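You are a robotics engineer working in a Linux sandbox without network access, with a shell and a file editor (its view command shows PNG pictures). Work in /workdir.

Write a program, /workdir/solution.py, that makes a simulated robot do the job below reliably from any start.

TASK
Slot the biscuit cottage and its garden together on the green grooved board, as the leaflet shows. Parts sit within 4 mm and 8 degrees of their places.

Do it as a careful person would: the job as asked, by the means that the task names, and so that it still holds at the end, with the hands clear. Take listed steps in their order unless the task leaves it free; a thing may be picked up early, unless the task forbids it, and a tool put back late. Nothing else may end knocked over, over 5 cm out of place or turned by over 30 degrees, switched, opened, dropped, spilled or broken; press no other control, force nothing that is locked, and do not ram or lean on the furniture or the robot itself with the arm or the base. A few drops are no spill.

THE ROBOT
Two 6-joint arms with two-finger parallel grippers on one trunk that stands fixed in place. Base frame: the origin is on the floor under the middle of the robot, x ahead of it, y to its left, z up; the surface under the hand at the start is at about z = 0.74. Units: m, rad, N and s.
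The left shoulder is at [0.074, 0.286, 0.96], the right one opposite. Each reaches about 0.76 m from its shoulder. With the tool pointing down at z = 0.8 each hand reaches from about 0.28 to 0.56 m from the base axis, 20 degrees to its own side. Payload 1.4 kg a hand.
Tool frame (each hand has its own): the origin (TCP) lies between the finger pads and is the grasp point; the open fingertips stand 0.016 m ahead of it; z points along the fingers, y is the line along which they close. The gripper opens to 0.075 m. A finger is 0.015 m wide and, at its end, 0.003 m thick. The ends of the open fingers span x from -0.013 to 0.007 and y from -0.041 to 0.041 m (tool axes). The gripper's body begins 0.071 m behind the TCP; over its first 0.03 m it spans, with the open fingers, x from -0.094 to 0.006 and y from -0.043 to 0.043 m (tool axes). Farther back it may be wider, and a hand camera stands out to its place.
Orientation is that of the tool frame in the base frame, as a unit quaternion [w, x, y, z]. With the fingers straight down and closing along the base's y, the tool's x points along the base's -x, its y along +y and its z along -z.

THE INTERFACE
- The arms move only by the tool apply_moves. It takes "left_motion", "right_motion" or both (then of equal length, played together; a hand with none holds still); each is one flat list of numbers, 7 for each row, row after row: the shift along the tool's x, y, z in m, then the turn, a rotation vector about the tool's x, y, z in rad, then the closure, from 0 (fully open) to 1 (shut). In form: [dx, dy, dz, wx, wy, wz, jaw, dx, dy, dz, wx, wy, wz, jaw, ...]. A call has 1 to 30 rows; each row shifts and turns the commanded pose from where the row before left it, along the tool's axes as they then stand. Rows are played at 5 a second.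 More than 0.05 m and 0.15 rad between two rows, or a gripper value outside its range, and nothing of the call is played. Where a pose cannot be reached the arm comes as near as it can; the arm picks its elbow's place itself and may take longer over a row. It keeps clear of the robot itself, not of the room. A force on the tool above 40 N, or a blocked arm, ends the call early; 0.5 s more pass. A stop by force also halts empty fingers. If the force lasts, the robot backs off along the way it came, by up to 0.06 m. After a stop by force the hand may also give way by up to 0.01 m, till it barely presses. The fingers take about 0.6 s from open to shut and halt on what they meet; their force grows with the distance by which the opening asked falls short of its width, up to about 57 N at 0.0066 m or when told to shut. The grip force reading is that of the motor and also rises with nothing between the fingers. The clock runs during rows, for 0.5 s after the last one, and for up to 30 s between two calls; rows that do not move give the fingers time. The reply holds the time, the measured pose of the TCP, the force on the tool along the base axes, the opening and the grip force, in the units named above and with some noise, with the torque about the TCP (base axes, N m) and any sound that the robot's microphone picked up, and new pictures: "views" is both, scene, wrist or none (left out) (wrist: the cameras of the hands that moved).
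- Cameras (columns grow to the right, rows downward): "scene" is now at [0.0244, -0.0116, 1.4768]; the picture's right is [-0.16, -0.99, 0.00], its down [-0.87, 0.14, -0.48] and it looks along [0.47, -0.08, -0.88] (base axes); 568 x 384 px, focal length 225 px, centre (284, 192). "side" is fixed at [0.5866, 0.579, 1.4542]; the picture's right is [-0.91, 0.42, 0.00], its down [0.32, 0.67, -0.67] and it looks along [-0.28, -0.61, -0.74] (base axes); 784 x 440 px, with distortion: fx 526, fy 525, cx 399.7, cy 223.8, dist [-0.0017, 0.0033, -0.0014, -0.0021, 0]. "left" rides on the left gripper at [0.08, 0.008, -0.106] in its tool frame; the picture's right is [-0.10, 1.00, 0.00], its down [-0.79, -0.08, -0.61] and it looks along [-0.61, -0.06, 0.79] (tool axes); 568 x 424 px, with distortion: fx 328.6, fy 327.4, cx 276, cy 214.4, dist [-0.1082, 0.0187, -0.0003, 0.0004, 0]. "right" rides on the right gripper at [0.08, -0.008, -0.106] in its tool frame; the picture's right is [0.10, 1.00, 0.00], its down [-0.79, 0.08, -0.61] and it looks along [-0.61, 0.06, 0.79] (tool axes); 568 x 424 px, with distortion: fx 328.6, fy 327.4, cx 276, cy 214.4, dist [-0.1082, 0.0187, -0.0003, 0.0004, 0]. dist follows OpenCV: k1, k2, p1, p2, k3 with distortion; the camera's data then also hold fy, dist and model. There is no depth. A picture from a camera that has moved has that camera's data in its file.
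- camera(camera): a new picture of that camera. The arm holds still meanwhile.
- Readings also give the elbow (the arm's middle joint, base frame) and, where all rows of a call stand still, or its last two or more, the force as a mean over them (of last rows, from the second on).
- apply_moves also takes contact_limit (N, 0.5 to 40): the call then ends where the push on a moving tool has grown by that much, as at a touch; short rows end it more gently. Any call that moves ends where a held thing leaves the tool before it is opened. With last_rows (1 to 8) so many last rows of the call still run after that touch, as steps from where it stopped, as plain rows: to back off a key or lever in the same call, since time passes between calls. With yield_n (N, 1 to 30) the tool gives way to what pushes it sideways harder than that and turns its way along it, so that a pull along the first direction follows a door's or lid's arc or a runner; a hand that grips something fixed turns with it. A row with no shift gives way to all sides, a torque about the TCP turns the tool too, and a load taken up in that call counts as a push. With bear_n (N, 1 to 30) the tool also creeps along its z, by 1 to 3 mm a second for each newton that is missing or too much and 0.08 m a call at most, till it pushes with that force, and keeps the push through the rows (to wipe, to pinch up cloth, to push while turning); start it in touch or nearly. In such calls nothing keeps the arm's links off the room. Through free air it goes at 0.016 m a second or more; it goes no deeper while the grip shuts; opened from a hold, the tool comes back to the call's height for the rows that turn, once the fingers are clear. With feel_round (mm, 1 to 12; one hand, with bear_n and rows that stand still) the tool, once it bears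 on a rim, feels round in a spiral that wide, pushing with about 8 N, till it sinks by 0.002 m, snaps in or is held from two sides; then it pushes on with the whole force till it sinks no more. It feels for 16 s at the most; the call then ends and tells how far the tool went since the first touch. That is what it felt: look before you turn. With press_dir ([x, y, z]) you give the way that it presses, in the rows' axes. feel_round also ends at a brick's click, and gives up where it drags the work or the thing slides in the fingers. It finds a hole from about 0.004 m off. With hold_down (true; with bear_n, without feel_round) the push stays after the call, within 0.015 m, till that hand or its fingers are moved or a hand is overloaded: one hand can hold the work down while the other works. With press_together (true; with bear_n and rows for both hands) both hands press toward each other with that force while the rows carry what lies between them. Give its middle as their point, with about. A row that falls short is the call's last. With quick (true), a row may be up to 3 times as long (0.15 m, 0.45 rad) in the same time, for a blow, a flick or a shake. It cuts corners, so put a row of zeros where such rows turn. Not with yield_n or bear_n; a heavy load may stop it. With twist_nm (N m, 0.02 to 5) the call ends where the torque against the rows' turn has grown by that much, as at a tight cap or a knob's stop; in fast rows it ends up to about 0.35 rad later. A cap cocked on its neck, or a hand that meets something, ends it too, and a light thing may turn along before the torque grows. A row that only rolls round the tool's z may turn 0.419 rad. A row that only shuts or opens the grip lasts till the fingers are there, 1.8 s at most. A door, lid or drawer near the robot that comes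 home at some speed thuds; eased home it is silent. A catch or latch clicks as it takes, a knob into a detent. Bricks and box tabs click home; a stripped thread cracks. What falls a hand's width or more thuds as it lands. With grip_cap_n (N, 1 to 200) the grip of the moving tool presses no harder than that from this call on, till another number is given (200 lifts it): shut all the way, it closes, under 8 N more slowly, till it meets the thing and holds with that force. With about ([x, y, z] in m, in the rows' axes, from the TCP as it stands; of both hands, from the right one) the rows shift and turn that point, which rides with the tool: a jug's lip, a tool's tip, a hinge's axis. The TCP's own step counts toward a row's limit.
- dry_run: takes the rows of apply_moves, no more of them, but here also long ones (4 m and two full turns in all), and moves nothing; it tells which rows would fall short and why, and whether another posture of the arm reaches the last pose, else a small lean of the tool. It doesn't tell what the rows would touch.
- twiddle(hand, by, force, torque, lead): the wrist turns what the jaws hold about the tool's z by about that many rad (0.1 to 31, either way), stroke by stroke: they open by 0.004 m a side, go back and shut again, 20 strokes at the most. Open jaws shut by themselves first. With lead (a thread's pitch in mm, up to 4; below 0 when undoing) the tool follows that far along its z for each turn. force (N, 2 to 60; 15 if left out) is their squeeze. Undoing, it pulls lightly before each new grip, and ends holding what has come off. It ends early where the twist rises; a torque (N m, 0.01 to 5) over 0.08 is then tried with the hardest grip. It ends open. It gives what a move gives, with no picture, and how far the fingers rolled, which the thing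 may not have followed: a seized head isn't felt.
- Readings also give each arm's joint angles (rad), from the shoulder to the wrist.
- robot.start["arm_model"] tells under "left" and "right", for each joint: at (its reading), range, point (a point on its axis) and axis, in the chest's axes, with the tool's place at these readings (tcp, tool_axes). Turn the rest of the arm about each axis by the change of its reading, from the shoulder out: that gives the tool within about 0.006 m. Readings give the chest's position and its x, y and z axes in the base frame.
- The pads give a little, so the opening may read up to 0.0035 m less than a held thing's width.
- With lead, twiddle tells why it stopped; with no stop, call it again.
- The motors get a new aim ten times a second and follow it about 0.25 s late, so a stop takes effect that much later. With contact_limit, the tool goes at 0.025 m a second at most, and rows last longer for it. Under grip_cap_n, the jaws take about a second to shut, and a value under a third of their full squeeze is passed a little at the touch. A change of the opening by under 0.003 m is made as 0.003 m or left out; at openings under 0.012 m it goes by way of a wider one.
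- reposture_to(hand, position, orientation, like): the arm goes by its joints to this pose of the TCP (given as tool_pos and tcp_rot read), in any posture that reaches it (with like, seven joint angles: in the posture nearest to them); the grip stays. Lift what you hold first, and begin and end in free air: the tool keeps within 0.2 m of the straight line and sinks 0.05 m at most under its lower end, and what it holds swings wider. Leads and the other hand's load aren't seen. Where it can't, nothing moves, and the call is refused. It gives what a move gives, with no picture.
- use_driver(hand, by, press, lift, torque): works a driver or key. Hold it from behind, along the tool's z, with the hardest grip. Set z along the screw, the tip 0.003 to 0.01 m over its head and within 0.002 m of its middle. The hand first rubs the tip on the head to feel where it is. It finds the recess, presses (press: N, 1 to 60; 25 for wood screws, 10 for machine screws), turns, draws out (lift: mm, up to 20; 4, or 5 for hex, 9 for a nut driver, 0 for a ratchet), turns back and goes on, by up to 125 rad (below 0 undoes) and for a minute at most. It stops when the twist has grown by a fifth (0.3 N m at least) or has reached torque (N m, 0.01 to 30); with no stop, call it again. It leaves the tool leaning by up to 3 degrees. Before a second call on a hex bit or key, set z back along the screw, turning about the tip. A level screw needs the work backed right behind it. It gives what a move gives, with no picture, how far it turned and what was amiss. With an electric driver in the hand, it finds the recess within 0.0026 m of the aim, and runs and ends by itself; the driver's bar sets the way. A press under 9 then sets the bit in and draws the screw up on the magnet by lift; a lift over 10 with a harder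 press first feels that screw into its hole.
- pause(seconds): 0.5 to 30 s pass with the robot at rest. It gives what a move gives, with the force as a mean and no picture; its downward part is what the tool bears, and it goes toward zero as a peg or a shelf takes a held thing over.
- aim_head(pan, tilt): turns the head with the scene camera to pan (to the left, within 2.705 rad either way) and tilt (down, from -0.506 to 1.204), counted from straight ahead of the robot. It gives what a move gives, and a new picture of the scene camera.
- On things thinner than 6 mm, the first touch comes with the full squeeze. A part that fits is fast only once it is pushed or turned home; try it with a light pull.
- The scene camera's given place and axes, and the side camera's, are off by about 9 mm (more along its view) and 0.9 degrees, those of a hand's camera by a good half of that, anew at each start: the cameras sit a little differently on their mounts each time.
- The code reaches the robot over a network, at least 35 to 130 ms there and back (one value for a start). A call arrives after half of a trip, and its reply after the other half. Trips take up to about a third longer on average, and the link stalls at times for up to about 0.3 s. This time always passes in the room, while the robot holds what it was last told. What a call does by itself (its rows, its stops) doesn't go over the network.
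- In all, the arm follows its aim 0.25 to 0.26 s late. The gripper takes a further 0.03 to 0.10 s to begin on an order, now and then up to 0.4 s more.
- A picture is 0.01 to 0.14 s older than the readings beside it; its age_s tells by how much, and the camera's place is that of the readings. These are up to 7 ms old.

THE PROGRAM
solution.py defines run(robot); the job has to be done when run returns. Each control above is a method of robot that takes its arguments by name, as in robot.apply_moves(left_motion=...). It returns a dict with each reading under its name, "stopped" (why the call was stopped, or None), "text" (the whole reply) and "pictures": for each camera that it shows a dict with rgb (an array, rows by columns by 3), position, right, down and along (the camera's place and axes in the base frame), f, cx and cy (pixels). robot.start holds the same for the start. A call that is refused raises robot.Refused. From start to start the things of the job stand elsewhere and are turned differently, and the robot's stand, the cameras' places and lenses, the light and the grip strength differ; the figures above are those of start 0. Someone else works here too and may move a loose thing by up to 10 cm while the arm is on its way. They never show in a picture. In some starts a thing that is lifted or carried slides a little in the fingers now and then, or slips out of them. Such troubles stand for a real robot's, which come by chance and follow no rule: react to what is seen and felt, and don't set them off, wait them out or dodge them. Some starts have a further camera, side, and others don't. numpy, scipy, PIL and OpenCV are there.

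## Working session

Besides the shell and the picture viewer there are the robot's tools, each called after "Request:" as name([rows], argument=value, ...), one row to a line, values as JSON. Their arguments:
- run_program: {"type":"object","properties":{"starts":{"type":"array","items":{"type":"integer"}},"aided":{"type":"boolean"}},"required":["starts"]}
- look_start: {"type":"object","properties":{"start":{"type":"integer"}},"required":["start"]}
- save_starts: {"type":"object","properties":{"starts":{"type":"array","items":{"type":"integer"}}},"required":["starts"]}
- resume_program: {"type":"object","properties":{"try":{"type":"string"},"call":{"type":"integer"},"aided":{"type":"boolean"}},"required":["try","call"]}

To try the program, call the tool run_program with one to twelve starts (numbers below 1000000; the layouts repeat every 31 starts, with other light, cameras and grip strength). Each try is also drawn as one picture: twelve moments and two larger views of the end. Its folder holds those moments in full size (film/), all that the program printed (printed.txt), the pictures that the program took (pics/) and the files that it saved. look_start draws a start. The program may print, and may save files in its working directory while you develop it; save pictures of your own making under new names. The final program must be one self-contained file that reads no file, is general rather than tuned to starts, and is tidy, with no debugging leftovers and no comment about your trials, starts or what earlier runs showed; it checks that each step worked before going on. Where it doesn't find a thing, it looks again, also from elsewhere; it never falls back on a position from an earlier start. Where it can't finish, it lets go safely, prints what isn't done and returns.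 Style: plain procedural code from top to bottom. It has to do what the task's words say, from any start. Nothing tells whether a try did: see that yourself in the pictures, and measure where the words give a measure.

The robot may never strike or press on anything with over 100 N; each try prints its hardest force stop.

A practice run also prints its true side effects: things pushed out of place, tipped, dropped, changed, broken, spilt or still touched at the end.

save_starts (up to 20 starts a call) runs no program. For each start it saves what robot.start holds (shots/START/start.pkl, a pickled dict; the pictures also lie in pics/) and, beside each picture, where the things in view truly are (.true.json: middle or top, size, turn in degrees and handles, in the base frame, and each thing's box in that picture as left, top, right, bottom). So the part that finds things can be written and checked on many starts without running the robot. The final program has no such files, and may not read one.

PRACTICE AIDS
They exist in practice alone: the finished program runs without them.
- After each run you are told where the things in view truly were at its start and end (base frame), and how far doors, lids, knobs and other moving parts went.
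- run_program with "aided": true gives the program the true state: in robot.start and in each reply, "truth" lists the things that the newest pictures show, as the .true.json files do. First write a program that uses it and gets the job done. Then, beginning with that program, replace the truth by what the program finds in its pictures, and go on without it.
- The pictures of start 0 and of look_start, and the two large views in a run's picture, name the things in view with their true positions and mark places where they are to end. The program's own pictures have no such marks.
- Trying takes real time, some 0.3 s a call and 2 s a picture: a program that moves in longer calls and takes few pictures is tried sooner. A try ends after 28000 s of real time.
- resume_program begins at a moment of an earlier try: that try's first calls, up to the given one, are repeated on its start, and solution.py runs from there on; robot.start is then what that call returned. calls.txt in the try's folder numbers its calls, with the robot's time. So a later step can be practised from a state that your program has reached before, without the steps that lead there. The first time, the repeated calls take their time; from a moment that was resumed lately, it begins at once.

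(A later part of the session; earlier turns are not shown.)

```bash
cd /workdir; cat src/i_look.py src/k_run.py
```

```text
# ---------------------------------------------------------------- looking for things

NUDGED = (on_table(3, 2), on_table(10, 7))
UNSETTLED = (spread(3, 3, 5, 5, 5, 4),)
CELL = 3 * MM
NOWHERE = shift(0.4, 0, 0)
HEAD_SQUARES = [(0.42, -0.32), (0.42, 0), (0.42, 0.32), (0.66, -0.32)], 0.24


def look(world, camera):
    """A new view from this camera."""
    view = make_view(world["robot"].camera(camera=camera)["pictures"][camera])
    view["camera"] = camera + " camera"
    if view["camera"] not in world["things"]:
        put(world, view["camera"], None, None, view["pose"], HEAD_ERROR)
    view["pose"] = pose_of(world, view["camera"])
    return view


def painted(view, bodies, points):
    """The colour, as its difference from the mat's, that the bodies show toward each of these points."""
    eye = view["pose"][:3, 3]
    paint = cast(bodies, eye, unit(points.reshape(-1, 3) - eye))[1].reshape(points.shape[:2])
    return tones(RGB)[paint, 1:] - tones(RGB[PAINT["mat"]])[1:], paint


def level_grid(middle, half, z):
    line = np.arange(-round(half / CELL), round(half / CELL) + 1) * CELL
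    return np.stack(np.meshgrid(middle[0] + line, middle[1] + line, [z], indexing="ij"), -1)[:, :, 0]


def unexplained(world, view, names, grid):
    """The picture's colours on this grid, blank wherever things other than those named account for them."""
    expected, paint = painted(view, occluders(world, view["camera"], names), grid)
    pixels = project(view, grid.reshape(-1, 3)).reshape(*grid.shape[:2], 2)
    seen = sample(view["tones"], pixels)[..., 1:]
    shown = in_picture(view, pixels, 1) & (paint != PAINT["finger"])
    whites = view["tones"][(view["tones"][..., 0] > np.median(view["tones"][..., 0]))
                           & (np.abs(view["tones"][..., 1:]).max(-1) < 0.2)]
    seen = seen - (np.median(whites[:, 1:], axis=0) if len(whites) else 0)
    for number in np.unique(paint):
        colour = (tones(RGB[number]) - tones(RGB[PAINT["mat"]]))[1:]
        share = np.clip(seen @ colour / (colour @ colour + 1e-6), 0, 1.3)
        alike = np.linalg.norm(seen - share[..., None] * colour, axis=-1) < 0.06 + 0.18 * np.linalg.norm(colour)
        shown &= ~(alike & (cv2.dilate((paint == number).astype(np.uint8), np.ones((5, 5))) > 0))
    return (seen * shown[..., None]).astype(np.float32)


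def sightings(world, view, name, rest, middle, half):
    """The likeliest poses of a thing that lies as rest does, near middle; best first, each with its score."""
    names = [name, *children(world, name)]
    bodies = [dict(body, pose=inv(pose_of(world, name)) @ body["pose"]) for body in bodies_of(world, names)]
    skin = carry(rest, skin_of(bodies[name in RACK_GROOVES:]))
    radius, level = np.linalg.norm(skin[:, :2], axis=1).max() + 0.01, TABLE_Z + skin[:, 2].mean()
    patch = level_grid(middle, radius, level)
    seen = unexplained(world, view, names, level_grid(middle, half + radius, level))
    kind = world["things"][name]["kind"]
    found = []
    for heading in np.arange(0, {"gumdrop": 1, "roof": 180}.get(kind, 360), 6 if radius > 0.09 else 10) * DEG:
        pose = shift(*middle[:2], TABLE_Z) @ turn(z=heading) @ rest
        colours, _ = painted(view, [dict(body, pose=pose @ body["pose"]) for body in bodies], patch)
        colours = cv2.GaussianBlur(colours, (0, 0), 0.8)
        mask = cv2.dilate((np.abs(colours).max(-1) > 0.1).astype(np.float32), np.ones((7, 7)))
        score = 2 * cv2.matchTemplate(seen, colours, cv2.TM_CCORR) / (
            cv2.matchTemplate((seen ** 2).sum(-1), mask, cv2.TM_CCORR) + (colours ** 2).sum() + 1e-6)
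        for cell in np.argwhere((score == cv2.dilate(score, np.ones((9, 9)))) & (score > 0.3)):
            found.append((score[tuple(cell)], shift(*(cell - (np.array(score.shape) - 1) / 2) * CELL) @ pose))
    return sorted(found, key=lambda sighting: -sighting[0])


def greenness(world, view, xs, ys):
    """How green the table's plane looks on this grid; masked where it is hidden."""
    grid = np.stack(np.meshgrid(xs, ys, [TABLE_Z], indexing="ij"), -1)[:, :, 0]
    pixels = project(view, grid.reshape(-1, 3)).reshape(*grid.shape[:2], 2)
    hidden = painted(view, occluders(world, view["camera"], []), grid)[1] != PAINT["mat"]
    hidden = cv2.dilate(hidden.astype(np.uint8), np.ones((3, 21))) | ~in_picture(view, pixels, 1)
    return np.ma.array(-sample(view["tones"], pixels)[..., 1], mask=hidden)


def measure_room(world, view):
    """Finds the wall, where the green table ends on the right, and how far to the right the leaflet stands behind the kit."""
    view["pose"], ys = pose_of(world, view["camera"]), np.arange(-0.64, 0.1, MM)
    green = greenness(world, view, np.arange(0.3, 0.7, 0.01), ys)
    rise = np.median([np.convolve(row, np.hanning(15), "same") for row in np.diff(green).filled(0)], axis=0)
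    edge = rise[:np.searchsorted(ys, -0.38)].argmax()
    grey, mint = np.ma.median(green[:, edge - 15:edge - 8]), np.ma.median(green[:, edge + 8:edge + 15])
    mark_room(world)
    behind = greenness(world, view, world["corners"][1, 0] + np.arange(0.08, 0.15, 0.01), ys)
    white = np.convolve((np.abs(behind - grey) < (mint - grey) / 2).filled(False).mean(0), np.ones(16) / 16, "same")
    world["wall"], world["leaflet"] = ys[edge], ys[edge + 20 + (white[edge + 20:] > 0.4).argmax()] - 0.01
    mark_room(world)


def distinct(found, count):
    """The first few of these sightings that differ in place or heading."""
    kept = []
    for score, pose in sorted(found, key=lambda sighting: -sighting[0]):
        if all(np.linalg.norm(pose[:3, 3] - k[:3, 3]) > 0.02 or pose[:3, 0] @ k[:3, 0] < 0.8 for _, k in kept):
            kept.append((score, pose))
    return kept[:count]


def viewpoints(world, hand, point, distances, elevations, count=600):
    """Random reachable joint angles at which the hand's camera has this point in the clear part of its picture."""
    random, mount = world["random"], world["things"][hand + " camera"]["local"]
    bearing = np.arctan2(*(point - SHOULDER[hand][:3, 3])[1::-1])
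    for _ in range(count):
        sight = turn(z=bearing + random.uniform(-1.9, 1.9)) @ turn(y=np.pi / 2 + random.uniform(*elevations) * DEG)
        camera = (shift(*point) @ sight @ shift(z=-random.uniform(*distances)) @ turn(z=random.uniform(-np.pi, np.pi))
                  @ turn(x=-random.uniform(6, 20) * DEG))
        if strain(world, hand, camera @ inv(mount)) < 0.3:
            yield joints_for(shoulder_of(world, hand), camera @ inv(mount)), camera


def watch(world, hand, names, distances=(0.2, 0.36), elevations=(20, 60), unlike=None):
    """Moves this hand to where its camera sees the most of these things, and otherwise than from the point unlike."""
    if children(world, hand):
        return False
    movers = bodies_of(world, names)
    around = surroundings(world, [], arm_now(world, other(hand)))
    others = bodies_of(world, all_but(world, names)) + arm_now(world, other(hand))
    shoulder, middle, choices = shoulder_of(world, hand), skin_of(movers).mean(0), []
    for joints, camera in viewpoints(world, hand, middle, distances, elevations, 3000):
        if arm_gap(around, shoulder, joints, FULL_OPENING) > 20 * MM:
            edges = visible_edges(dict(world["lens"][hand], pose=camera), movers,
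                                  others + arm_bodies(shoulder, joints, FULL_OPENING)[:3])
            sight = unit(middle - camera[:3, 3])
            score = edges["weight"].sum() / np.sqrt(np.linalg.norm(middle - camera[:3, 3])) if edges else 0
            if world["things"][names[0]]["kind"] in (*HALF_OUTLINES, "roof"):
                score *= 0.3 + abs(sight @ (movers[0]["pose"] @ movers[0]["solids"][0]["frame"])[:3, 2])
            if unlike is not None:
                score *= 0.2 + np.linalg.norm(np.cross(sight, unit(middle - unlike)))
            choices.append((score, joints))
        if len(choices) == 20:
            break
    choices.sort(key=lambda choice: -choice[0])
    return any(score > 0 and travel(world, hand, joints, FULL_OPENING) for score, joints in choices[:10])


def fits(share):
    return share is not None and share >= GOOD_SHARE


def missing(world, name):
    return pose_of(world, name)[2, 3] < TABLE_Z / 2


def nearest_first(point):
    return HANDS if point[1] > -0.02 else HANDS[::-1]


def confirm(world, view, name):
    """Tracks what a thing stands on and then the thing itself; the share of its edges that match."""
    parent = world["things"][name]["parent"]
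    if parent:
        track(world, view, parent, NUDGED)
    return track(world, view, name, UNSETTLED if parent else NUDGED)


def inspect(world, name):
    """Takes a close look at a thing, if need be with each hand; True if it is there."""
    return any(watch(world, hand, showing(world, name), (0.2, 0.28), (35, 80))
               and fits(confirm(world, look(world, hand), name))
               for hand in nearest_first(pose_of(world, name)[:3, 3]))


def lay_down(world, name, pose):
    """Notes a thing as lying free on the table at about this pose."""
    world["things"][name].update(parent=None, local=pose)
    reset_unknowns(world, name, own_axes(world, name, on_table(5, 4)))


def resting_pose(kind):
    return shift(z=4 * MM) @ UPRIGHT @ shift(z=-SKINS[kind][:, 2].mean()) if kind in HALF_OUTLINES else np.eye(4)


def table_sightings(world, view, name, middles, half):
    """The two likeliest poses of a thing in these squares; the leaflet and the other things on the table are no parts."""
    rest = resting_pose(world["things"][name]["kind"])
    found = [sighting for middle in middles for sighting in sightings(world, view, name, rest, middle, half)]
    return distinct([(score, pose) for score, pose in found if name in PLATES or is_free(world, pose[:3, 3])], 2)


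def outlooks(world, near):
    """Views of the table, each with the middles and half width of the squares that it shows.

    The head's comes first, then the hands', beginning near this point."""
    for hand in HANDS:
        park(world, hand)
    yield look(world, "scene"), *HEAD_SQUARES
    spots = [np.array((x, y, TABLE_Z)) for x in (0.3, 0.5, 0.7) for y in (-0.42, -0.2, 0.02, 0.24)]
    spots = sorted((point for point in spots if is_free(world, point)), key=lambda point: np.linalg.norm(point - near))
    for point in [np.r_[near[:2], TABLE_Z]] * 2 + spots:
        for hand in nearest_first(point):
            around = surroundings(world, [], arm_now(world, other(hand)))
            clear = (joints for joints, _ in viewpoints(world, hand, point, (0.3, 0.38), (55, 90))
                     if arm_gap(around, shoulder_of(world, hand), joints, FULL_OPENING) == FAR)
            joints = None if children(world, hand) else next(clear, None)
            if joints is not None and travel(world, hand, joints, FULL_OPENING):
                yield look(world, hand), [point], 0.14
                break


def seek(world, name):
    """Searches the table for a thing that is not where it was; True once a close look has confirmed it."""
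    near = pose_of(world, name)[:3, 3]
    lay_down(world, name, NOWHERE)
    for view, middles, half in outlooks(world, near):
        for _, pose in table_sightings(world, view, name, middles, half):
            lay_down(world, name, pose)
            track(world, view, name)
            if inspect(world, name):
                mark_room(world)
                return True
            lay_down(world, name, NOWHERE)
    return False


def calibrate(world, hand):
    """Learns the arm's errors from views of the board in widely differing postures; True if enough of them fit."""
    around = surroundings(world, [], arm_now(world, other(hand)))
    choices = [joints for joints, _ in viewpoints(world, hand, pose_of(world, "board")[:3, 3], (0.22, 0.3), (45, 90))
               if arm_gap(around, shoulder_of(world, hand), joints, FULL_OPENING) > 0.035]
    postures, learned = [], 0
    while choices and len(postures) < 5:
        postures.append(max(choices, key=lambda joints: min(np.linalg.norm(joints - p) for p in postures or [PARK[hand]])))
    for joints in sorted(postures, key=lambda joints: joints[5]):
        if travel(world, hand, joints, FULL_OPENING):
            if not (fits(track(world, look(world, hand), "board")) or seek(world, "board")):
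                return False
            learned += 1
    return learned >= 3


def survey(world):
    """Finds the kit from the head, and with the board learns how the arms and their cameras truly stand."""
    put(world, "board", "board", None, NOWHERE, on_table(5, 4))
    for rack in RACK_GROOVES:
        put_rack(world, rack, NOWHERE, on_table(5, 4))
    for kind in ("roof", "gumdrop"):
        for number in (1, 2):
            put(world, f"{kind} {number}", kind, None, NOWHERE, on_table(5, 4))
    mark_room(world)
    for hand in HANDS:
        park(world, hand)
    world["robot"].aim_head(pan=0.0, tilt=1.05)
    view = look(world, "scene")
    for name in children(world, None):
        for _, pose in table_sightings(world, view, name, *HEAD_SQUARES)[:1]:
            lay_down(world, name, pose)
            track(world, view, name)
        if name == PLATES[-1]:
            measure_room(world, view)
    if missing(world, "board") and not seek(world, "board"):
        return False
    if not all(calibrate(world, hand) and park(world, hand) for hand in HANDS):
        return False
    measure_room(world, view)
    found = all(inspect(world, name) or seek(world, name) for name in children(world, None)[1:])
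    mark_room(world)
    return found


# ---------------------------------------------------------------- the job

def open_work(world, kind):
    """The places of this kind that are not yet filled, and the parts that are not yet in a place."""
    places, names = [], [name for name, thing in world["things"].items() if thing["kind"] == kind]
    for place in PLACES[kind]:
        there = [name for name in names if world["things"][name]["parent"] == "board" and in_place(world, name, place)]
        if there:
            names.remove(there[0])
        else:
            places.append(place)
    return places, names


def build(world, kind):
    """Fills the places of one kind of part, the hardest first; True once all are filled."""
    world["failed"] = []
    for _ in range(2 * len(PLACES[kind]) + 7):
        places, names = open_work(world, kind)
        if not places or any(children(world, hand) for hand in HANDS) or any(missing(world, name) for name in ["board", *names]):
            break
        plans = [plan_route(world, kind, names, place) for place in places]
        costs = [plan["cost"] if plan else np.inf for plan in plans]
        if max(costs) > AWKWARD and ease_reach(world, kind, names, places[np.argmax(costs)]):
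            continue
        plan = max(filter(None, plans), key=lambda plan: plan["cost"], default=None)
        if plan is None:
            break
        if not (take(world, plan) and deliver(world, plan)):
            world["failed"].append(plan)
    return not open_work(world, kind)[0]


def review(world):
    """Looks the work over from both sides, and searches for any part that is plainly no longer where it was set."""
    shares = {name: [] for name in children(world, "board")}
    for hand in HANDS:
        if watch(world, hand, showing(world, "board"), (0.22, 0.3), (40, 70)):
            view = look(world, hand)
            if fits(track(world, view, "board", NUDGED)):
                for name, seen in shares.items():
                    seen += [share for share in [track(world, view, name, UNSETTLED)] if share is not None]
        park(world, hand)
    for name, seen in shares.items():
        if world["things"][name]["kind"] not in COVERED and not fits(max(seen, default=None)):
            inspect(world, name) or seek(world, name)


def clear_hands(world):
    """Puts down on the table whatever a hand still holds, and draws both hands back."""
    for hand in HANDS:
        for name in children(world, hand):
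            for y in sorted(np.arange(-0.3, 0.31, 0.05), key=lambda y: abs(y - pose_of(world, hand)[1, 3])):
                part = pose_of(world, name)
                goal = shift(*np.array((0.27, y, TABLE_Z + 2 * MM)) - part[:3, 3]) @ pose_of(world, hand)
                if strain(world, hand, goal) < np.inf and travel(world, hand, joints_for(shoulder_of(world, hand), goal)):
                    break
            world["things"][name].update(parent=None, local=pose_of(world, name))
            set_opening(world, hand, FULL_OPENING)
            play(world, hand, [])
    for hand in HANDS:
        park(world, hand)


def assemble(world):
    """Follows the leaflet step by step, then looks the work over and mends what has come out of place."""
    if not survey(world):
        print("Not done: the board or some of the kit was not found.")
    elif all(build(world, kind) for kind in ORDER):
        return_board(world)
        review(world)
        for kind in ORDER:
            if kind not in COVERED:
                build(world, kind)


def run(robot):
    world = new_world(robot)
    for stage in (assemble, clear_hands):
        try:
            stage(world)
        except robot.Refused as refusal:
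            print("The robot refused a call:", refusal)
    for kind in ORDER:
        if open_work(world, kind)[0]:
            print(f"Not done: {len(open_work(world, kind)[0])} x {kind} not in place.")
```

```bash
cd /workdir; cat src/j_job.py
```

```text
# ---------------------------------------------------------------- taking and setting parts

IN_HAND = spread(1.5, 0.6, 1.5, 0.6, 2, 0.6)
SLIDES = (spread(4, 0.3, 4, 0.5, 6, 0.5), spread(10, 0.5, 10, 2, 18, 2))
SETTLED = spread(0.8, 0.8, 0.8, 1.5, 1, 1)
JOSTLED = on_table(0.7, 0.4)
THIN = 12 * MM


def standoff(world, hand, name, tool, opening):
    """The pose, just clear of the part, from which the fingers slide straight onto it at this tool pose."""
    shoulder, around = shoulder_of(world, hand), surroundings(world, [name])
    part, out = cKDTree(skin_of(bodies_of(world, [name]))), way_out(pose_of(world, name))
    options = [(-np.inf, shift(*out * 0.02) @ tool)]
    for way in (out, unit(out - tool[:3, 2]), -tool[:3, 2]):
        room = 12 * MM
        for far in np.arange(0.02, 0.11, 0.01):
            pose = shift(*way * far) @ tool
            if strain(world, hand, pose) == np.inf:
                break
            joints = joints_for(shoulder, pose)
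            room = min(room, arm_gap(around, shoulder, joints, opening))
            clear = min(part.query(skin_of(arm_bodies(shoulder, joints, 0)[:2]))[0].min(), 18 * MM)
            options.append((room + clear - far / 20, pose))
    return max(options, key=lambda option: option[0])[1]


def squeeze(world, hand, grip, kind):
    """Shuts the fingers gently: to a capped force or, on a biscuit's faces, where a cap is overshot, to set openings."""
    if grip["width"] > THIN:
        set_opening(world, hand, 0)
        for _ in range(4):
            width = world["reading"][hand + "_grip_width"]
            play(world, hand, [world["aim"][hand]], grip_cap_n=4 if kind == "gumdrop" else 10)
            if width - world["reading"][hand + "_grip_width"] < MM:
                break
        return
    for short in (1.0, 1.4, 1.8, 2.2, 2.6):
        for opening in (THIN + 2 * MM, grip["width"] - short * MM):
            set_opening(world, hand, opening)
            play(world, hand, [world["aim"][hand]] * 3, grip_cap_n=200)
        if world["reading"][hand + "_gripper_force"] > 3.5:
            break


def holding(world, hand, grip):
    width, force = (world["reading"][hand + key] for key in ("_grip_width", "_gripper_force"))
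    return -5 * MM < width - grip["width"] < 4 * MM and (force > 1.5 or grip["width"] > THIN)


def still_there(world, hand, name):
    """Looks at a thing once more before this hand goes down to it, if need be with the other hand too."""
    return (fits(track(world, look(world, hand), name, NUDGED))
            or watch(world, other(hand), showing(world, name))
            and fits(track(world, look(world, other(hand)), name, NUDGED)))


def take(world, plan):
    """Looks for the part once more, grips it and lifts it out of its seat; True if the hand then holds it."""
    hand, grip, name = plan["hand"], plan["grip"], plan["pick"]["name"]
    kind, group = world["things"][name]["kind"], world["things"][name]["parent"] or name
    opening, tool = opening_for(grip, 8 * MM), plan["pick"]["likeness"] @ grip["tool"]
    planned = pose_of(world, name) @ tool
    away = standoff(world, hand, name, planned, opening) @ inv(planned)
    if not travel(world, hand, joints_for(shoulder_of(world, hand), away @ planned), opening):
        return False
    if not still_there(world, hand, group):
        seek(world, group)
        return False
    goal = pose_of(world, name) @ tool
    if np.linalg.norm(to_six(inv(planned) @ goal) * (1, 1, 1, 0.1, 0.1, 0.1)) > 12 * MM:
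        return False
    arrived = (reach(world, hand, away @ goal, np.array([3, 1.2, 6]) * MM)
               and reach(world, hand, shift(*away[:3, 3] * 0.35) @ goal, np.array([3, 1.2, 4]) * MM, 2)
               and reach(world, hand, goal, np.array([2, 1, 1.5]) * MM, 3))
    if arrived:
        squeeze(world, hand, grip, kind)
    if not (arrived and holding(world, hand, grip)):
        set_opening(world, hand, opening)
        relax(world, hand)
        reach(world, hand, away @ goal, 6 * MM)
        if not inspect(world, name):
            seek(world, name)
        return False
    out = way_out(pose_of(world, name))
    off = to_six(inv(goal) @ pose_of(world, hand)) * (1, 0, 1, 0, 1, 0)
    world["things"][name].update(parent=hand, local=inv(grip["tool"] @ from_six(off)))
    reset_unknowns(world, name, own_axes(world, name, IN_HAND))
    if group != name:
        loosen(world, group, JOSTLED)
    reach(world, hand, shift(*out * (plan["pick"]["entry"] + HOVER + 4 * MM)) @ pose_of(world, hand), 4 * MM)
    return True


def offset_from(world, name, target, way):
    """How high the part is above the target pose, and the most that a point near its foot is aside of it."""
    skin = SKINS[world["things"][name]["kind"]]
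    points = skin[skin[:, 2] < 30 * MM][::7]
    off = carry(pose_of(world, name), points) - carry(target, points)
    return (off @ way).mean(), np.linalg.norm(off - np.outer(off @ way, way), axis=1).max()


def line_up(world, hand, name, target, way, entry):
    """Brings the held part to rest just above its seat; True if it is then in line with it."""
    goal = target @ inv(world["things"][name]["local"])
    for _ in range(8):
        height, aside = offset_from(world, name, target, way)
        if aside < 0.9 * MM and height < entry + 8 * MM:
            break
        if not glide(world, hand, shift(*way * np.clip(height - MM, entry + 4 * MM, entry + 7 * MM)) @ goal):
            return False
    return offset_from(world, name, target, way)[1] < 2.5 * MM


def lower(world, hand, name, target, way):
    """Feeds the held part in step by step; True once it is down.

    Where it catches off its line it is raised and centred, else swayed under a light push."""
    goal = target @ inv(world["things"][name]["local"])
    longest = (5 if world["things"][name]["kind"] == "roof" else 8) * MM
    height, centrings, sways = offset_from(world, name, target, way)[0], 0, 0
    while height > 1.2 * MM:
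        step = min(longest, height + 2 * MM)
        if not glide(world, hand, shift(*way * (height - step)) @ goal, 4 * MM):
            return False
        before, (height, aside) = height, offset_from(world, name, target, way)
        push = -way @ pose_of(world, hand)[:3, :3] @ lead_of(world, hand)[:3]
        if before - height < step / 2 and push > 6 * MM * slackness(world, hand):
            if height < 3 * MM:
                break
            if aside > 1.7 * MM and centrings <= sways < 2:
                centrings += 1
                relax(world, hand)
                reach(world, hand, shift(*way * (height + 3 * MM)) @ goal, MM, 3)
            elif sways < 2 and aside < 5 * MM:
                sways += 1
                sway(world, hand, target[:3, 0] * (3.5 + sways) * MM, np.cross(way, target[:3, 0]) * 4 * MM)
            else:
                return False
            height = offset_from(world, name, target, way)[0]
    return True


def look_at_held(world, cameras, name, group, slacks):
    """Measures the held part against what it goes into; tells whether the cameras saw the one, and the other."""
    part_seen = group_seen = False
    for camera in cameras:
        view = look(world, camera)
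        group_seen |= fits(track(world, view, group, NUDGED))
        part_seen |= fits(track(world, view, name, () if part_seen else slacks))
    return part_seen, group_seen


def misfit(world, name, place):
    """How far a part is from this place on what it stands on: its middle in mm, and its turn in degrees."""
    kind, off = world["things"][name]["kind"], inv(place) @ world["things"][name]["local"]
    middle = (SKINS[kind].min(0) + SKINS[kind].max(0)) / 2
    turned = min(np.linalg.norm(to_six(off @ likeness)[3:]) for likeness in likenesses(kind))
    return np.linalg.norm(carry(off, middle) - middle) / MM, (np.arccos(min(off[2, 2], 1)) if kind == "gumdrop" else turned) / DEG


def in_place(world, name, place):
    away, turned = misfit(world, name, place)
    return away < 3.5 and turned < 7


def has_stayed(world, name, seat, camera):
    """Checks that a part sits where it was let go; it takes views from three sides to tell that it does not."""
    kind, local = world["things"][name]["kind"], seat["local"] @ seat["likeness"]
    for needed in (GOOD_SHARE, 0.6, 0.6):
        put(world, name, kind, seat["parent"], local, SETTLED if seat["parent"] else own_axes(world, name, on_table(3, 2)))
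        share = confirm(world, look(world, camera), name)
        if (share or 0) >= needed and (seat["parent"] is None or in_place(world, name, local)):
            return True
        unlike = pose_of(world, camera + " camera")[:3, 3]
        camera = next((hand for hand in (other(camera), camera)
                       if watch(world, hand, [name], (0.2, 0.3), (25, 75), unlike)), camera)
    return fits(share) or inspect(world, name) or seek(world, name)


def let_go(world, hand, grip, name, seat, camera):
    """Opens the fingers, draws them clear and looks at the part."""
    opening = opening_for(grip, 4 * MM)
    set_opening(world, hand, opening)
    play(world, hand, [], grip_cap_n=200)
    put(world, name, world["things"][name]["kind"], seat["parent"], seat["local"] @ seat["likeness"], SETTLED)
    if seat["parent"]:
        loosen(world, seat["parent"], JOSTLED)
    reach(world, hand, standoff(world, hand, name, pose_of(world, hand), opening), 6 * MM, 2)
    has_stayed(world, name, seat, camera)


def set_in(world, hand, grip, name, seat):
    """Carries the held part to a seat, feeds it in and, once it is seen to be down, lets go; False if it does not get so far."""
    group, local = seat["parent"], seat["local"] @ seat["tilt"] @ seat["likeness"]
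    way = way_out(pose_of(world, group) @ seat["local"])
    goal = pose_of(world, group) @ local @ inv(world["things"][name]["local"])
    hover = shift(*way * (seat["entry"] + HOVER + 3 * MM)) @ goal
    if not travel(world, hand, joints_for(shoulder_of(world, hand), hover)):
        return False
    if group is None and holding(world, hand, grip):
        reach(world, hand, goal, 2 * MM, 2)
        let_go(world, hand, grip, name, seat, hand)
        return True
    cameras, misses = [hand], 0
    for _ in range(3):
        if not holding(world, hand, grip):
            return False
        unlike = pose_of(world, cameras[0] + " camera")[:3, 3]
        cameras = [other(hand)] * watch(world, other(hand), [name], unlike=unlike) + [hand]
        part_seen, group_seen = look_at_held(world, cameras, name, group, SLIDES)
        misses += not group_seen
        if misses == 2:
            seek(world, group)
            return False
        if not (part_seen and group_seen):
            continue
        target = pose_of(world, group) @ local
        down = line_up(world, hand, name, target, way, seat["entry"]) and lower(world, hand, name, target, way)
        relax(world, hand)
        loosen(world, group, JOSTLED)
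        if down and holding(world, hand, grip):
            if not look_at_held(world, cameras[:1], name, group, ())[0]:
                look_at_held(world, cameras, name, group, SLIDES)
            height, aside = offset_from(world, name, pose_of(world, group) @ local, way)
            if height < 4.5 * MM and aside < 4 * MM:
                let_go(world, hand, grip, name, seat, cameras[0])
                return True
        rise = seat["entry"] + HOVER + 3 * MM - offset_from(world, name, target, way)[0]
        reach(world, hand, shift(*way * rise) @ pose_of(world, hand), 4 * MM, 2)
    return False


def deliver(world, plan):
    """Sets the held part in one of its seats or, failing that, back where it came from; True if it got there."""
    hand, name = plan["hand"], plan["pick"]["name"]
    kind, back = world["things"][name]["kind"], [dict(plan["pick"], name=None)]
    for seats in [plan["targets"]] * 3 + [back] * 2:
        if not holding(world, hand, plan["grip"]):
            break
        grip = dict(plan["grip"], tool=inv(world["things"][name]["local"]))
        seat = best_station({None: surroundings(world, [name])}, shoulder_of(world, hand),
                            stations(world, hand, grip, kind, seats), opening_for(grip, 4 * MM), np.inf)
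        if seat and set_in(world, hand, grip, name, seat):
            return seats is not back
    if not holding(world, hand, plan["grip"]):
        set_opening(world, hand, opening_for(plan["grip"], 4 * MM))
        relax(world, hand)
        seek(world, name)
    return False


# ---------------------------------------------------------------- sliding things into reach

RAKE_OPENING = {"board": 2 * MM, "roof": 66 * MM, "gumdrop": 8 * MM}
RAKE_SLACK = {"board": 6 * MM, "roof": 3 * MM, "gumdrop": 6 * MM}
SLIDE_LENGTHS = {"board": (0.04, 0.08), "roof": (0.05, 0.08), "gumdrop": (0.04, 0.07, 0.11, 0.15, 0.2)}
NEAREST_EDGE, MOST_DRAWN, AWKWARD = 0.19, 0.045, 2.5


def rake_options(kind, axis):
    """Where in a thing's frame the fingertips can slide it along this axis: behind a rail of the board, in a
    roof's two holes, or low down behind a gumdrop. Each option is a tool pose and its cost."""
    fingers = skin_of([{"pose": shift(y=side * RAKE_OPENING[kind] / 2), "solids": FINGERS[side]} for side in (-1, 1)])
    across, ball = np.cross(UP, axis), kind == "gumdrop"
    for lean, tilt, heading in product(np.arange(-50, 51, 10) if ball else np.arange(-30, 31, 15),
                                       np.arange(-70, 71, 5) if ball else [0], (0, 90, 180, 270)):
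        tool = (turn(*across * lean * DEG) @ turn(*axis * tilt * DEG)
                @ turn(z=np.arctan2(axis[1], axis[0]) + heading * DEG) @ DOWN)
        cost, tips = (lean ** 2 + tilt ** 2) * DEG ** 2, carry(tool, fingers)
        floor = tips[:, 2].min()
        tips = tips[tips[:, 2] < floor + {"board": 9, "roof": 1, "gumdrop": 20}[kind] * MM]
        ahead = tips @ axis + ball * np.interp((tips[:, 2] - floor) / MM + 3, *GUMDROP.T[::-1]) * MM
        touch = tips[ahead > ahead.max() - 2 * MM].mean(0)
        front = axis * ahead.max() + across * (touch @ across) + UP * floor
        if kind == "board":
            for rail in SHAPES["board"][1:1 + len(BOARD_GROOVES)]:
                low, high = np.sort(carry(rail["frame"], rail["box"]), 0)
                point = np.clip(-axis, low + 7 * MM * np.abs(across), high - 7 * MM * np.abs(across))
                yield shift(*point + 2.5 * MM * UP - RAKE_SLACK[kind] * axis - front) @ tool, cost + abs(point @ across) / 0.02
        elif kind == "roof" and abs(tool[0, 1]) > 0.99:
            yield shift(*3 * MM * UP - front) @ tool, cost
        elif ball and touch[2] - floor < 14 * MM and touch @ tool[:3, 2] > 0:
            yield shift(*3 * MM * UP - RAKE_SLACK[kind] * axis - front) @ tool, cost + heading % 180 / 200


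def above(tool):
    return shift(z=0.014) @ tool @ shift(z=-0.025)


def plan_rake(world, name, axis, distance):
    """Each hand and tool pose, in the thing's frame, with the room to slide it so far along this axis; best first."""
    kind, pose, options = world["things"][name]["kind"], pose_of(world, name), []
    with_it, without_it = surroundings(world, []), surroundings(world, [name, *children(world, name)])
    stroke = [shift(*axis * far) for far in np.arange(distance + RAKE_SLACK[kind], 0, -0.02)]
    for (tool, cost), hand in product(rake_options(kind, axis), HANDS):
        options.append((cost + max(strain(world, hand, pose @ each) for each in (tool, stroke[0] @ tool, above(tool))), hand, tool))
    for cost, hand, tool in sorted(options, key=lambda option: option[0]):
        shoulder = shoulder_of(world, hand)
        checks = [(above(tool), with_it, 6 * MM), (tool, without_it if kind == "roof" else with_it, MM)]
        if cost < np.inf and all(arm_gap(around, shoulder, joints_for(shoulder, pose @ each), RAKE_OPENING[kind]) > least
                                 for each, around, least in checks + [(step @ tool, without_it, 2 * MM) for step in stroke]):
            yield hand, tool


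def rake(world, name, axis, distance):
    """Slides a thing along one of its own axes with the fingertips and looks where it went; False if no hand gets there."""
    kind, planned = world["things"][name]["kind"], pose_of(world, name)
    for hand, tool in islice(plan_rake(world, name, axis, distance), 4):
        if travel(world, hand, joints_for(shoulder_of(world, hand), planned @ above(tool)), RAKE_OPENING[kind]):
            break
    else:
        return False
    if not still_there(world, hand, name):
        return seek(world, name)
    pose = pose_of(world, name)
    way, start = pose[:3, :3] @ axis, pose @ tool
    if (np.linalg.norm((pose - planned)[:3, 3]) < 8 * MM and reach(world, hand, shift(z=0.014) @ start, 1.5 * MM)
            and reach(world, hand, start, 1.2 * MM, 2)):
        for far in np.linspace(0, distance + RAKE_SLACK[kind], int(distance / 0.025) + 3)[1:]:
            lag = glide(world, hand, shift(*way * far) @ start, 4 * MM) and far - (pose_of(world, hand) - start)[:3, 3] @ way
            if not lag or lag > 0.025:
                break
        else:
            play(world, hand, [shift(*way * lag) @ world["aim"][hand]], 4 * MM)
    moved = way * max((pose_of(world, hand) - start)[:3, 3] @ way - RAKE_SLACK[kind], 0)
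    relax(world, hand)
    world["drawn"] += moved * (name == "board")
    lay_down(world, name, shift(*moved) @ pose)
    for clear in (shift(*0.012 * UP - 4 * MM * way) @ pose_of(world, hand), shift(*moved) @ pose @ above(tool)):
        glide(world, hand, clear)
    return still_there(world, hand, name) or seek(world, name)


def free_slides(world, name):
    """The straight slides of a thing that bump into nothing and that a hand can do, as axis and distance.

    Those that end most in the open come first."""
    kind, pose, group = world["things"][name]["kind"], pose_of(world, name), [name, *children(world, name)]
    skin, around, slides = skin_of(bodies_of(world, group))[::5], surroundings(world, group), []
    least = min(gap(around, skin, np.zeros(len(skin))) - MM, 4 * MM)
    if kind == "gumdrop":
        axes = [turn(z=angle)[:3, 0] @ pose[:3, :3] for angle in np.arange(0, 360, 5) * DEG]
    else:
        axes = [turn(z=angle)[:3, 0].round() for angle in np.arange(0, 360, 90) * DEG]
    for number, axis in enumerate(axes):
        for distance in SLIDE_LENGTHS[kind]:
            track = np.concatenate([skin + pose[:3, :3] @ axis * far for far in np.arange(distance, 0, -0.01)])
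            if track[:, 0].min() < min(NEAREST_EDGE, skin[:, 0].min()) or gap(around, track, np.zeros(len(track))) < least:
                break
            end = carry(pose, axis * distance)
            crowding = max(0.07 - around["things"].query(end)[0], 0) + 2 * max(0.06 - end[1] + world["wall"], 0)
            slides.append((crowding + abs(end[0] - 0.35) / 4 + distance / 6, number, distance))
    possible = cache(lambda number, distance: any(plan_rake(world, name, axes[number], distance)))
    return ((axes[number], distance) for _, number, distance in sorted(slides)
            if possible(number, 0.0) and possible(number, distance))


def hardship(world, kind, sources, targets):
    """The cost of the best move between these seats, up to a limit."""
    plan = plan_move(world, kind, sources, targets)
    return min(plan["cost"], 10) if plan else 10


def ease_reach(world, kind, names, place):
    """Slides a loose part that is hard to pick up, or else the board, to where the hands do better; False if nothing helps."""
    targets, sources = seats_for(kind, place), seats_of(world, names)
    loose = [name for name in names if kind in RAKE_OPENING and world["things"][name]["parent"] is None]
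    stuck = bool(loose) and hardship(world, kind, sources, sources) > DETOUR
    for name in loose if stuck else ["board"]:
        thing, options = world["things"][name], []
        home = thing["local"]
        for axis, distance in chain([(UP, 0.0)], islice(free_slides(world, name), 8)):
            thing["local"] = home @ shift(*axis * distance)
            sources = seats_of(world, [name] if stuck else names)
            hard_end = sources if stuck else targets
            cost = min(hardship(world, kind, sources, targets), hardship(world, kind, hard_end, hard_end) + 2 * DETOUR)
            thing["local"] = home
            too_far = not stuck and np.linalg.norm(world["drawn"] + home[:3, :3] @ axis * distance) > MOST_DRAWN
            options.append((cost + (0.7 + too_far if distance else 0), axis, distance))
            if stuck and cost < 1:
                break
        for cost, axis, distance in sorted(options[1:], key=lambda option: option[0]):
            if cost < options[0][0] and rake(world, name, axis, distance):
                return True
    return False


def return_board(world):
    """Slides the board back to within a few centimetres of where it was."""
    for _ in range(3):
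        drawn = world["drawn"] @ pose_of(world, "board")[:3, :3]
        axis = -np.sign(drawn) * (np.abs(drawn) == np.abs(drawn).max())
        if np.linalg.norm(drawn) <= MOST_DRAWN or not rake(world, "board", axis, min(abs(drawn @ axis) - 0.02, 0.07)):
            break
```

```bash
cd /workdir; ls runs | tail -30; ls runs/037_start84; grep -l "robot's body" runs/*/*.txt | head -40; cat devrun.py; cat res.py; cat sm.sh; cat pl.sh; cat sol_dev.py
```

```text
027_start9
028_start21
029_start9
030_start21
030_start39
030_start43
030_start56
030_start60
030_start9
031_start56
032_start56
033_start39
034_start39
035_start42
035_start43
035_start49
035_start52
035_start53
035_start57
035_start59
035_start60
036_start49
037_start31
037_start50
037_start74
037_start80
037_start84
037_start87
037_start88
037_start91
calls.txt
dev.txt
film
film.png
lens.pkl
log.pkl
pics
plays.txt
printed.txt
solution.py
steps.pkl
runs/019_start0/dev.txt
runs/035_start52/dev.txt
runs/037_start31/dev.txt
runs/037_start84/dev.txt
runs/037_start87/dev.txt
"""dev wrapper: logs world snapshots at each picture, and prints what the helpers do"""
import sys,time,copy,pickle
import core
from core import *
LOG=[];T0=time.time()
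def say(*a): print('%4d'%(time.time()-T0),*a,flush=True)
def snap(w): return copy.deepcopy({k:(v.astype('f8') if k=='cov' else v) for k,v in w.items() if k not in('robot','reading','lens')})|{'reading':{k:v for k,v in w['reading'].items() if k not in('pictures','arm_model')}}
def f(x,k=1e3,n=1): return np.round(np.asarray(x,float)*k,n)
def six(x): return '%s %s'%(f(x[:3]),f(x[3:],1/DEG))
class Spy:
    def __init__(s,r): s.r=r;s.start=r.start;s.Refused=r.Refused;s.n=0;s.truth=None
    def __getattr__(s,k):
        def call(**a):
            r=getattr(s.r,k)(**a);s.n+=1;s.last=r
            if r.get('truth'): s.truth=r['truth']
            ex=[l for l in r['text'].split('\n') if 'sound' in l or 'reach' in l or 'leant' in l or 'clear of' in l]
            if r.get('stopped') or ex: say('  !! call',s.n,k,r.get('stopped'),ex)
            return r
        return call
def wrap(name,after):
    g=getattr(core,name)
    def h(*a,**k):
        r=g(*a,**k);after(r,*a,**k);return r
    setattr(core,name,h)
def _look(v,w,c):
    pic=dict(w['robot'].last['pictures'][c]);pic['rgb']=cv2.imencode('.png',pic['rgb'])[1]
    LOG.append({'world':snap(w),'camera':c,'pic':pic,'call':w['robot'].n,'truth':w['robot'].truth});v['no']=len(LOG)-1
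wrap('look',_look)
_track=core.track
def track_(w,v,name,*a,**k):
    b=inv(pose_of(w,v['camera']))@pose_of(w,name);l=w['things'][name]['local'].copy();r=_track(w,v,name,*a,**k)
    say('   pic',v.get('no'),v['camera'][:5],name,None if r is None else round(r,2),'rel',f(np.linalg.norm(to_six(inv(b)@inv(pose_of(w,v['camera']))@pose_of(w,name))[:3])),'own',six(to_six(inv(l)@w['things'][name]['local'])),true_off(w,name) if w['things'][name]['parent'] in('board',*HANDS) else '')
    if 'no' in v: LOG[v['no']]['after']=snap(w)
    return r
core.track=track_
wrap('travel',lambda r,w,h,*a,**k:say('  travel',h,r,f(pose_of(w,h)[:3,3],1,3),'lead',six(core.lead_of(w,h)),'call',w['robot'].n))
def main(robot,body):
    out=sys.stdout;sys.stdout=open('dev.txt','w',buffering=1)
    try: body(Spy(robot))
    except Exception:
        import traceback;traceback.print_exc(file=sys.stdout);traceback.print_exc(file=out)
    finally:
        pickle.dump(LOG,open('log.pkl','wb'));pickle.dump(STEPS,open('steps.pkl','wb'));sys.stdout=out
        pickle.dump([x for h in HANDS for x in [e for e in LOG if e['camera']==h][:1]],open('lens.pkl','wb'))
def desc(p):
    T=p['grip']['tool'];return '%s %s %s%+d at %s tilt %d cost %.1f to %s %s'%(p['pick']['name'],p['hand'],'face' if p['grip']['width']<.012 else 'edge',round(np.degrees(np.arctan2(T[2,0],-T[2,2]))),f(T[:3,3],n=0),round(to_six(p['place']['tilt'])[3]/DEG),p['cost'],p['place']['parent'],f(p['place']['local'][:2,3],n=0))
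_take=core.take
def take_(w,p):
    say('TAKE',desc(p),'call',w['robot'].n);r=_take(w,p);say(' took',r,w['reading'][p['hand']+'_grip_width'],w['reading'][p['hand']+'_gripper_force'],'call',w['robot'].n);return r
core.take=take_
def _set(r,w,h,g,n,seat):
    k=w['things'][n]['kind'];say(' set',r,n,'misfit',f(min(dev_misfit(w,n,q) for q in PLACES[k]),1),'pre',' '.join(TR),'call',w['robot'].n,'t',w['reading']['t']);TR.clear()
_seek=core.seek
def seek_(w,n):
    b=pose_of(w,n)[:3,3];say('SEEK',n,f(b,n=0),'call',w['robot'].n);r=_seek(w,n);say(' sought',r,n,f(pose_of(w,n)[:3,3],n=0));return r
core.seek=seek_
_rake=core.rake
def rake_(w,n,t,d):
    say('RAKE',n,six(to_six(pose_of(w,n))),'way',f(pose_of(w,n)[:2,:3]@t,1,2),f(d),'call',w['robot'].n);r=_rake(w,n,t,d);say(' raked',r,n,six(to_six(pose_of(w,n))));return r
core.rake=rake_
wrap('table_sightings',lambda r,w,v,n,*a:say('   sight',n,[(round(float(s),2),*f(p[:2,3],n=0).tolist()) for s,p in r]))
wrap('set_in',_set)
_off=core.offset_from;TR=[]
def off_(w,n,t,way):
    r=_off(w,n,t,way);h=w['things'][n]['parent'];e='%.1f/%.1f/%.0f'%(r[0]*1e3,r[1]*1e3,-(pose_of(w,h)[:3,:3]@core.lead_of(w,h)[:3])@way*1e3)
    if not TR or TR[-1]!=e: TR.append(e)
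    return r
core.offset_from=off_
def _low(r,*a): say('  lower',r,' '.join(TR));TR.clear()
wrap('lower',_low)
def _lin(r,*a): say('  line',r,' '.join(TR));TR.clear()
wrap('line_up',_lin)
wrap('sway',lambda r,*a:TR.append('W'))
wrap('watch',lambda r,w,h,n,*a,**k:say('  watch',h,r,'dist',f(np.linalg.norm((pose_of(w,h+' camera')-pose_of(w,n[0]))[:3,3]),n=0)))
STEPS=[]
_open=core.open_work
def open_(w,k):
    if not STEPS or STEPS[-1]['call']!=w['robot'].n: STEPS.append({'call':w['robot'].n,'kind':k,'world':snap(w)})
    return _open(w,k)
core.open_work=open_
def restore(robot,run,call):
    import glob
    d=glob.glob(f'/workdir/runs/{run}*/')[0];S=[s for s in pickle.load(open(d+'steps.pkl','rb')) if s['call']==call][0]
    w=S['world'];w.setdefault('drawn',np.zeros(3));w['robot']=robot;robot.n=call;w['lens']={}
    for h in HANDS:
        q=dict(next(x for x in pickle.load(open(d+'lens.pkl','rb')) if x['camera']==h)['pic']);q['rgb']=cv2.imdecode(q['rgb'],1);w['lens'][h]=make_view(q);LOG.append({'camera':h,'pic':dict(q,rgb=cv2.imencode('.png',q['rgb'])[1]),'world':snap(w)})
    return w,S['kind']
def true_off(w,name):
    '''true minus estimated place of a part's middle against the board (board axes, mm)'''
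    T=w['robot'].truth
    if not T: return ''
    k=w['things'][name]['kind'];B=[t for t in T if 'board' in t['name']];P=[t for t in T if t['name'].startswith(k)]
    if not(B and P) or k not in SKINS or k=='board': return ''
    Bt=shift(*B[0]['centre'][:2],TABLE_Z)@turn(z=B[0]['yaw']*DEG)
    e=carry(inv(pose_of(w,'board'))@pose_of(w,name),(SKINS[k].min(0)+SKINS[k].max(0))/2)
    t=min(P,key=lambda t:np.linalg.norm(carry(inv(Bt),np.array(t['centre']))-e))
    return 'TRUE-EST %s tilt %s/%.0f'%(f(carry(inv(Bt),np.array(t['centre']))-e),t['tilt'],np.degrees(np.arccos(pose_of(w,name)[2,2])))
def _reach(r,w,h,g,*a): say('   reach',r,six(to_six(inv(g)@pose_of(w,h))),'call',w['robot'].n)
wrap('reach',_reach)
def _survey(r,w):
    say('survey',r)
    for n in children(w,None): say('  ',n,six(to_six(pose_of(w,n))))
wrap('survey',_survey)
wrap('build',lambda r,w,k:r or say('FAILED',k))
_review=core.review
def review_(w): say('REVIEW call',w['robot'].n);_review(w)
core.review=review_
def _end(r,w):
    say('END t',w['reading']['t'],'cpu',round(time.process_time()),'open',{k:len(_open(w,k)[0]) for k in ORDER if _open(w,k)[0]})
    say('  worst',max((min(dev_misfit(w,n,q) for q in PLACES[t['kind']]),n) for n,t in w['things'].items() if t['kind'] in PLACES))
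wrap('clear_hands',_end)
def dev_misfit(w,n,q):
    t=w['things'][n];l=t['local'];t['local']=inv(pose_of(w,'board'))@pose_of(w,n);r=core.misfit(w,n,q);t['local']=l;return r
wrap('measure_room',lambda r,w,v:say('  room wall',f(w['wall'],n=0),'leaflet',f(w['leaflet'],n=0)))
wrap('squeeze',lambda r,w,h,*a:say('   squeezed',f(w['reading'][h+'_grip_width']),w['reading'][h+'_gripper_force']))

PLAYS=open('plays.txt','w',buffering=1) if 'runs' not in __import__('os').listdir('.') else None
def _play(r,w,h,*a,**k):
    if PLAYS:
        R=w['reading'];T=read_pose(R,h);L=core.lead_of(w,h)
        print(w['robot'].n,h[0],'t',R['t'],'pos',f(T[:3,3]),'lead',f(T[:3,:3]@L[:3]),f(T[:3,:3]@L[3:],1/DEG),'dq',f(joints_for(SHOULDER[h],w['aim'][h])-w['joints'][h],n=0),'q',f(w['joints'][h],1,2),'F',R.get(h+'_force'),f(R[h+'_grip_width']),R[h+'_gripper_force'],file=PLAYS)
wrap('play',_play)
import sys
open('/workdir/solution.py','w').write(f'''import sys; sys.path.insert(0,'/workdir')
import devrun,core
from core import *
def body(robot):
    w,kind=devrun.restore(robot,'{sys.argv[1]}',{sys.argv[2]})
    for k in ORDER[ORDER.index(kind):][:{sys.argv[3]}]:
        if not core.build(w,k): break
def run(robot): devrun.main(robot,body)
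''')
#!/bin/bash
for d in /workdir/runs/$1_*; do echo "== $(basename $d)"; grep -E "END|worst|FAILED|SEEK|sought|survey False|RAKE|!!|set False|took False|Error" $d/dev.txt | sed 's/np.float64//g;s/  */ /g' | cut -c1-130 | head -${2:-14}; done
#!/bin/bash
# pl.sh RUN first last
awk -v a=$2 -v b=$3 '$1>=a && $1<=b' /workdir/runs/$1*/plays.txt | sed 's/  */ /g;s/\[ /[/g;s/ \]/]/g;s/, / /g'
import sys; sys.path.insert(0,'/workdir')
import devrun,core
def run(robot): devrun.main(robot,core.run)
```

```bash
cd /workdir; grep -H "robot's body" runs/*/dev.txt | cut -c1-330 | head -30; ./pl.sh 037_start84 258 266 | cut -c1-220
```

```text
runs/019_start0/dev.txt: 164   !! call 49 apply_moves None ["left hand out of reach, approached as far as the arm can: row 21 (row 21: the arm would meet the robot's body; short by 0.009 m and 0.0 rad)"]
runs/019_start0/dev.txt: 175   !! call 51 apply_moves None ["left hand out of reach, approached as far as the arm can: row 6 (row 6: the arm would meet the robot's body; short by 0.01 m and 0.0 rad)"]
runs/019_start0/dev.txt: 176   !! call 52 apply_moves None ["left hand out of reach, approached as far as the arm can: row 1 (row 1: the arm would meet the robot's body; short by 0.01 m and 0.052 rad)"]
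runs/019_start0/dev.txt: 181   !! call 53 apply_moves None ["left hand out of reach, approached as far as the arm can: row 14 (row 14: the arm would meet the robot's body; short by 0.008 m and 0.052 rad)"]
runs/019_start0/dev.txt: 182   !! call 54 apply_moves None ["left hand out of reach, approached as far as the arm can: row 1 (row 1: the arm would meet the robot's body; short by 0.016 m and 0.105 rad)"]
runs/019_start0/dev.txt: 184   !! call 55 apply_moves None ["left hand out of reach, approached as far as the arm can: row 1 (row 1: the arm would meet the robot's body; short by 0.014 m and 0.035 rad)"]
runs/019_start0/dev.txt: 185   !! call 56 apply_moves None ["left hand out of reach, approached as far as the arm can: row 1 (row 1: the arm would meet the robot's body; short by 0.014 m and 0.035 rad)"]
runs/019_start0/dev.txt:1120   !! call 428 apply_moves None ["right hand out of reach, approached as far as the arm can: row 7 (row 7: the arm would meet the robot's body; short by 0.012 m and 0.122 rad)"]
runs/019_start0/dev.txt:1121   !! call 429 apply_moves None ["right hand out of reach, approached as far as the arm can: row 1 (row 1: the arm would meet the robot's body; short by 0.017 m and 0.105 rad)"]
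runs/019_start0/dev.txt:1709   !! call 669 apply_moves None ["right hand out of reach, approached as far as the arm can: row 21 (row 21: the arm would meet the robot's body; short by 0.009 m and 0.0 rad)"]
runs/019_start0/dev.txt:1713   !! call 670 apply_moves stopped in row 12 (right hand): the arm was blocked (forearm on something outside); the commanded pose is now the measured one ["right hand out of reach, approached as far as the arm can: row 11 (row 11: the arm would meet the robot's body; short by 0.003 m and 0.017 rad)"]
runs/035_start52/dev.txt: 897   !! call 366 apply_moves None ["left hand out of reach, approached as far as the arm can: row 20 (row 20: the arm would meet the robot's body; short by 0.007 m and 0.0 rad)"]
runs/037_start31/dev.txt:1466   !! call 627 apply_moves None ["left hand out of reach, approached as far as the arm can: row 23 (row 23: the arm would meet the robot's body; short by 0.011 m and 0.0 rad)"]
runs/037_start31/dev.txt:1471   !! call 628 apply_moves None ["left hand out of reach, approached as far as the arm can: row 20 (row 20: the arm would meet the robot's body; short by 0.009 m and 0.0 rad)"]
runs/037_start84/dev.txt: 492   !! call 261 apply_moves None ["left hand out of reach, approached as far as the arm can: row 7 (row 7: the arm would meet the robot's body; short by 0.01 m and 0.0 rad)"]
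runs/037_start84/dev.txt: 501   !! call 262 apply_moves None ["left hand out of reach, approached as far as the arm can: row 21 (row 21: the arm would meet the robot's body; short by 0.006 m and 0.0 rad)"]
runs/037_start84/dev.txt: 514   !! call 264 apply_moves None ["left hand out of reach, approached as far as the arm can: row 25 (row 25: the arm would meet the robot's body; short by 0.009 m and 0.0 rad)"]
runs/037_start87/dev.txt: 516   !! call 267 apply_moves None ["right hand out of reach, approached as far as the arm can: row 1 (row 1: the arm would meet the robot's body; short by 0.004 m and 0.017 rad)"]
runs/037_start87/dev.txt:1456   !! call 707 apply_moves None ["right hand out of reach, approached as far as the arm can: row 3 (row 3: the arm would meet the robot's body; short by 0.005 m and 0.0 rad)"]
runs/037_start87/dev.txt:1462   !! call 714 apply_moves None ["right hand out of reach, approached as far as the arm can: row 4 (row 4: the arm would meet the robot's body; short by 0.006 m and 0.0 rad)"]
runs/037_start87/dev.txt:1468   !! call 721 apply_moves None ["right hand out of reach, approached as far as the arm can: row 4 (row 4: the arm would meet the robot's body; short by 0.005 m and 0.0 rad)"]
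258 r t 472.0 pos [432.5 -37.3 859.9] lead [-1.3 -2. 1.7] [-0.2 0. -0.1] dq [-2. -12. 5. 9. -2. -3.] q [0.51 0.34 2.25 -0.36 0.11 0.73] F [1.3 0.9 -1.5] 65.5 0.0
261 l t 481.6 pos [225.2 161.6 810.5] lead [0. 0. 0.] [0. 0. 0.] dq [0. 0. 0. 0. 0. 0.] q [-0.84 0.22 2.34 0.64 0.05 0.51] F [-0.4 -0.6 1.4] 75.0 0.1
262 l t 491.2 pos [227.1 160.8 801.1] lead [0. 0. 0.] [0. 0. 0.] dq [0. 0. 0. 0. 0. 0.] q [-0.84 0.25 2.35 0.59 0.05 0.51] F [0.1 -0.5 0.9] 75.0 0.1
263 r t 499.7 pos [331.3 -310.1 1150.1] lead [-2.7 1. 1.6] [-0.2 -0.1 -0.2] dq [10. -7. -4. 9. -13. 5.] q [-0.09 -0.56 1.82 0.89 0.1 -0.06] F [0.5 2.1 -3.2] 65.5 0.0
264 l t 505.6 pos [221.6 162.6 788.2] lead [0. 0. 0.] [0. 0. 0.] dq [0. 0. 0. 0. 0. 0.] q [-0.93 0.59 2.07 0.87 0.19 0.37] F [-0.5 0.2 1.3] 75.0 0.0
266 l t 516.2 pos [223.9 188.1 795.8] lead [-0.8 0.3 0.5] [-0.4 0.2 0.8] dq [9. -3. 5. -1. -9. -4.] q [-0.37 0.31 2.35 0.64 -0.14 -0.56] F [1.3 -0.4 0.4] 66.0 0.1
```

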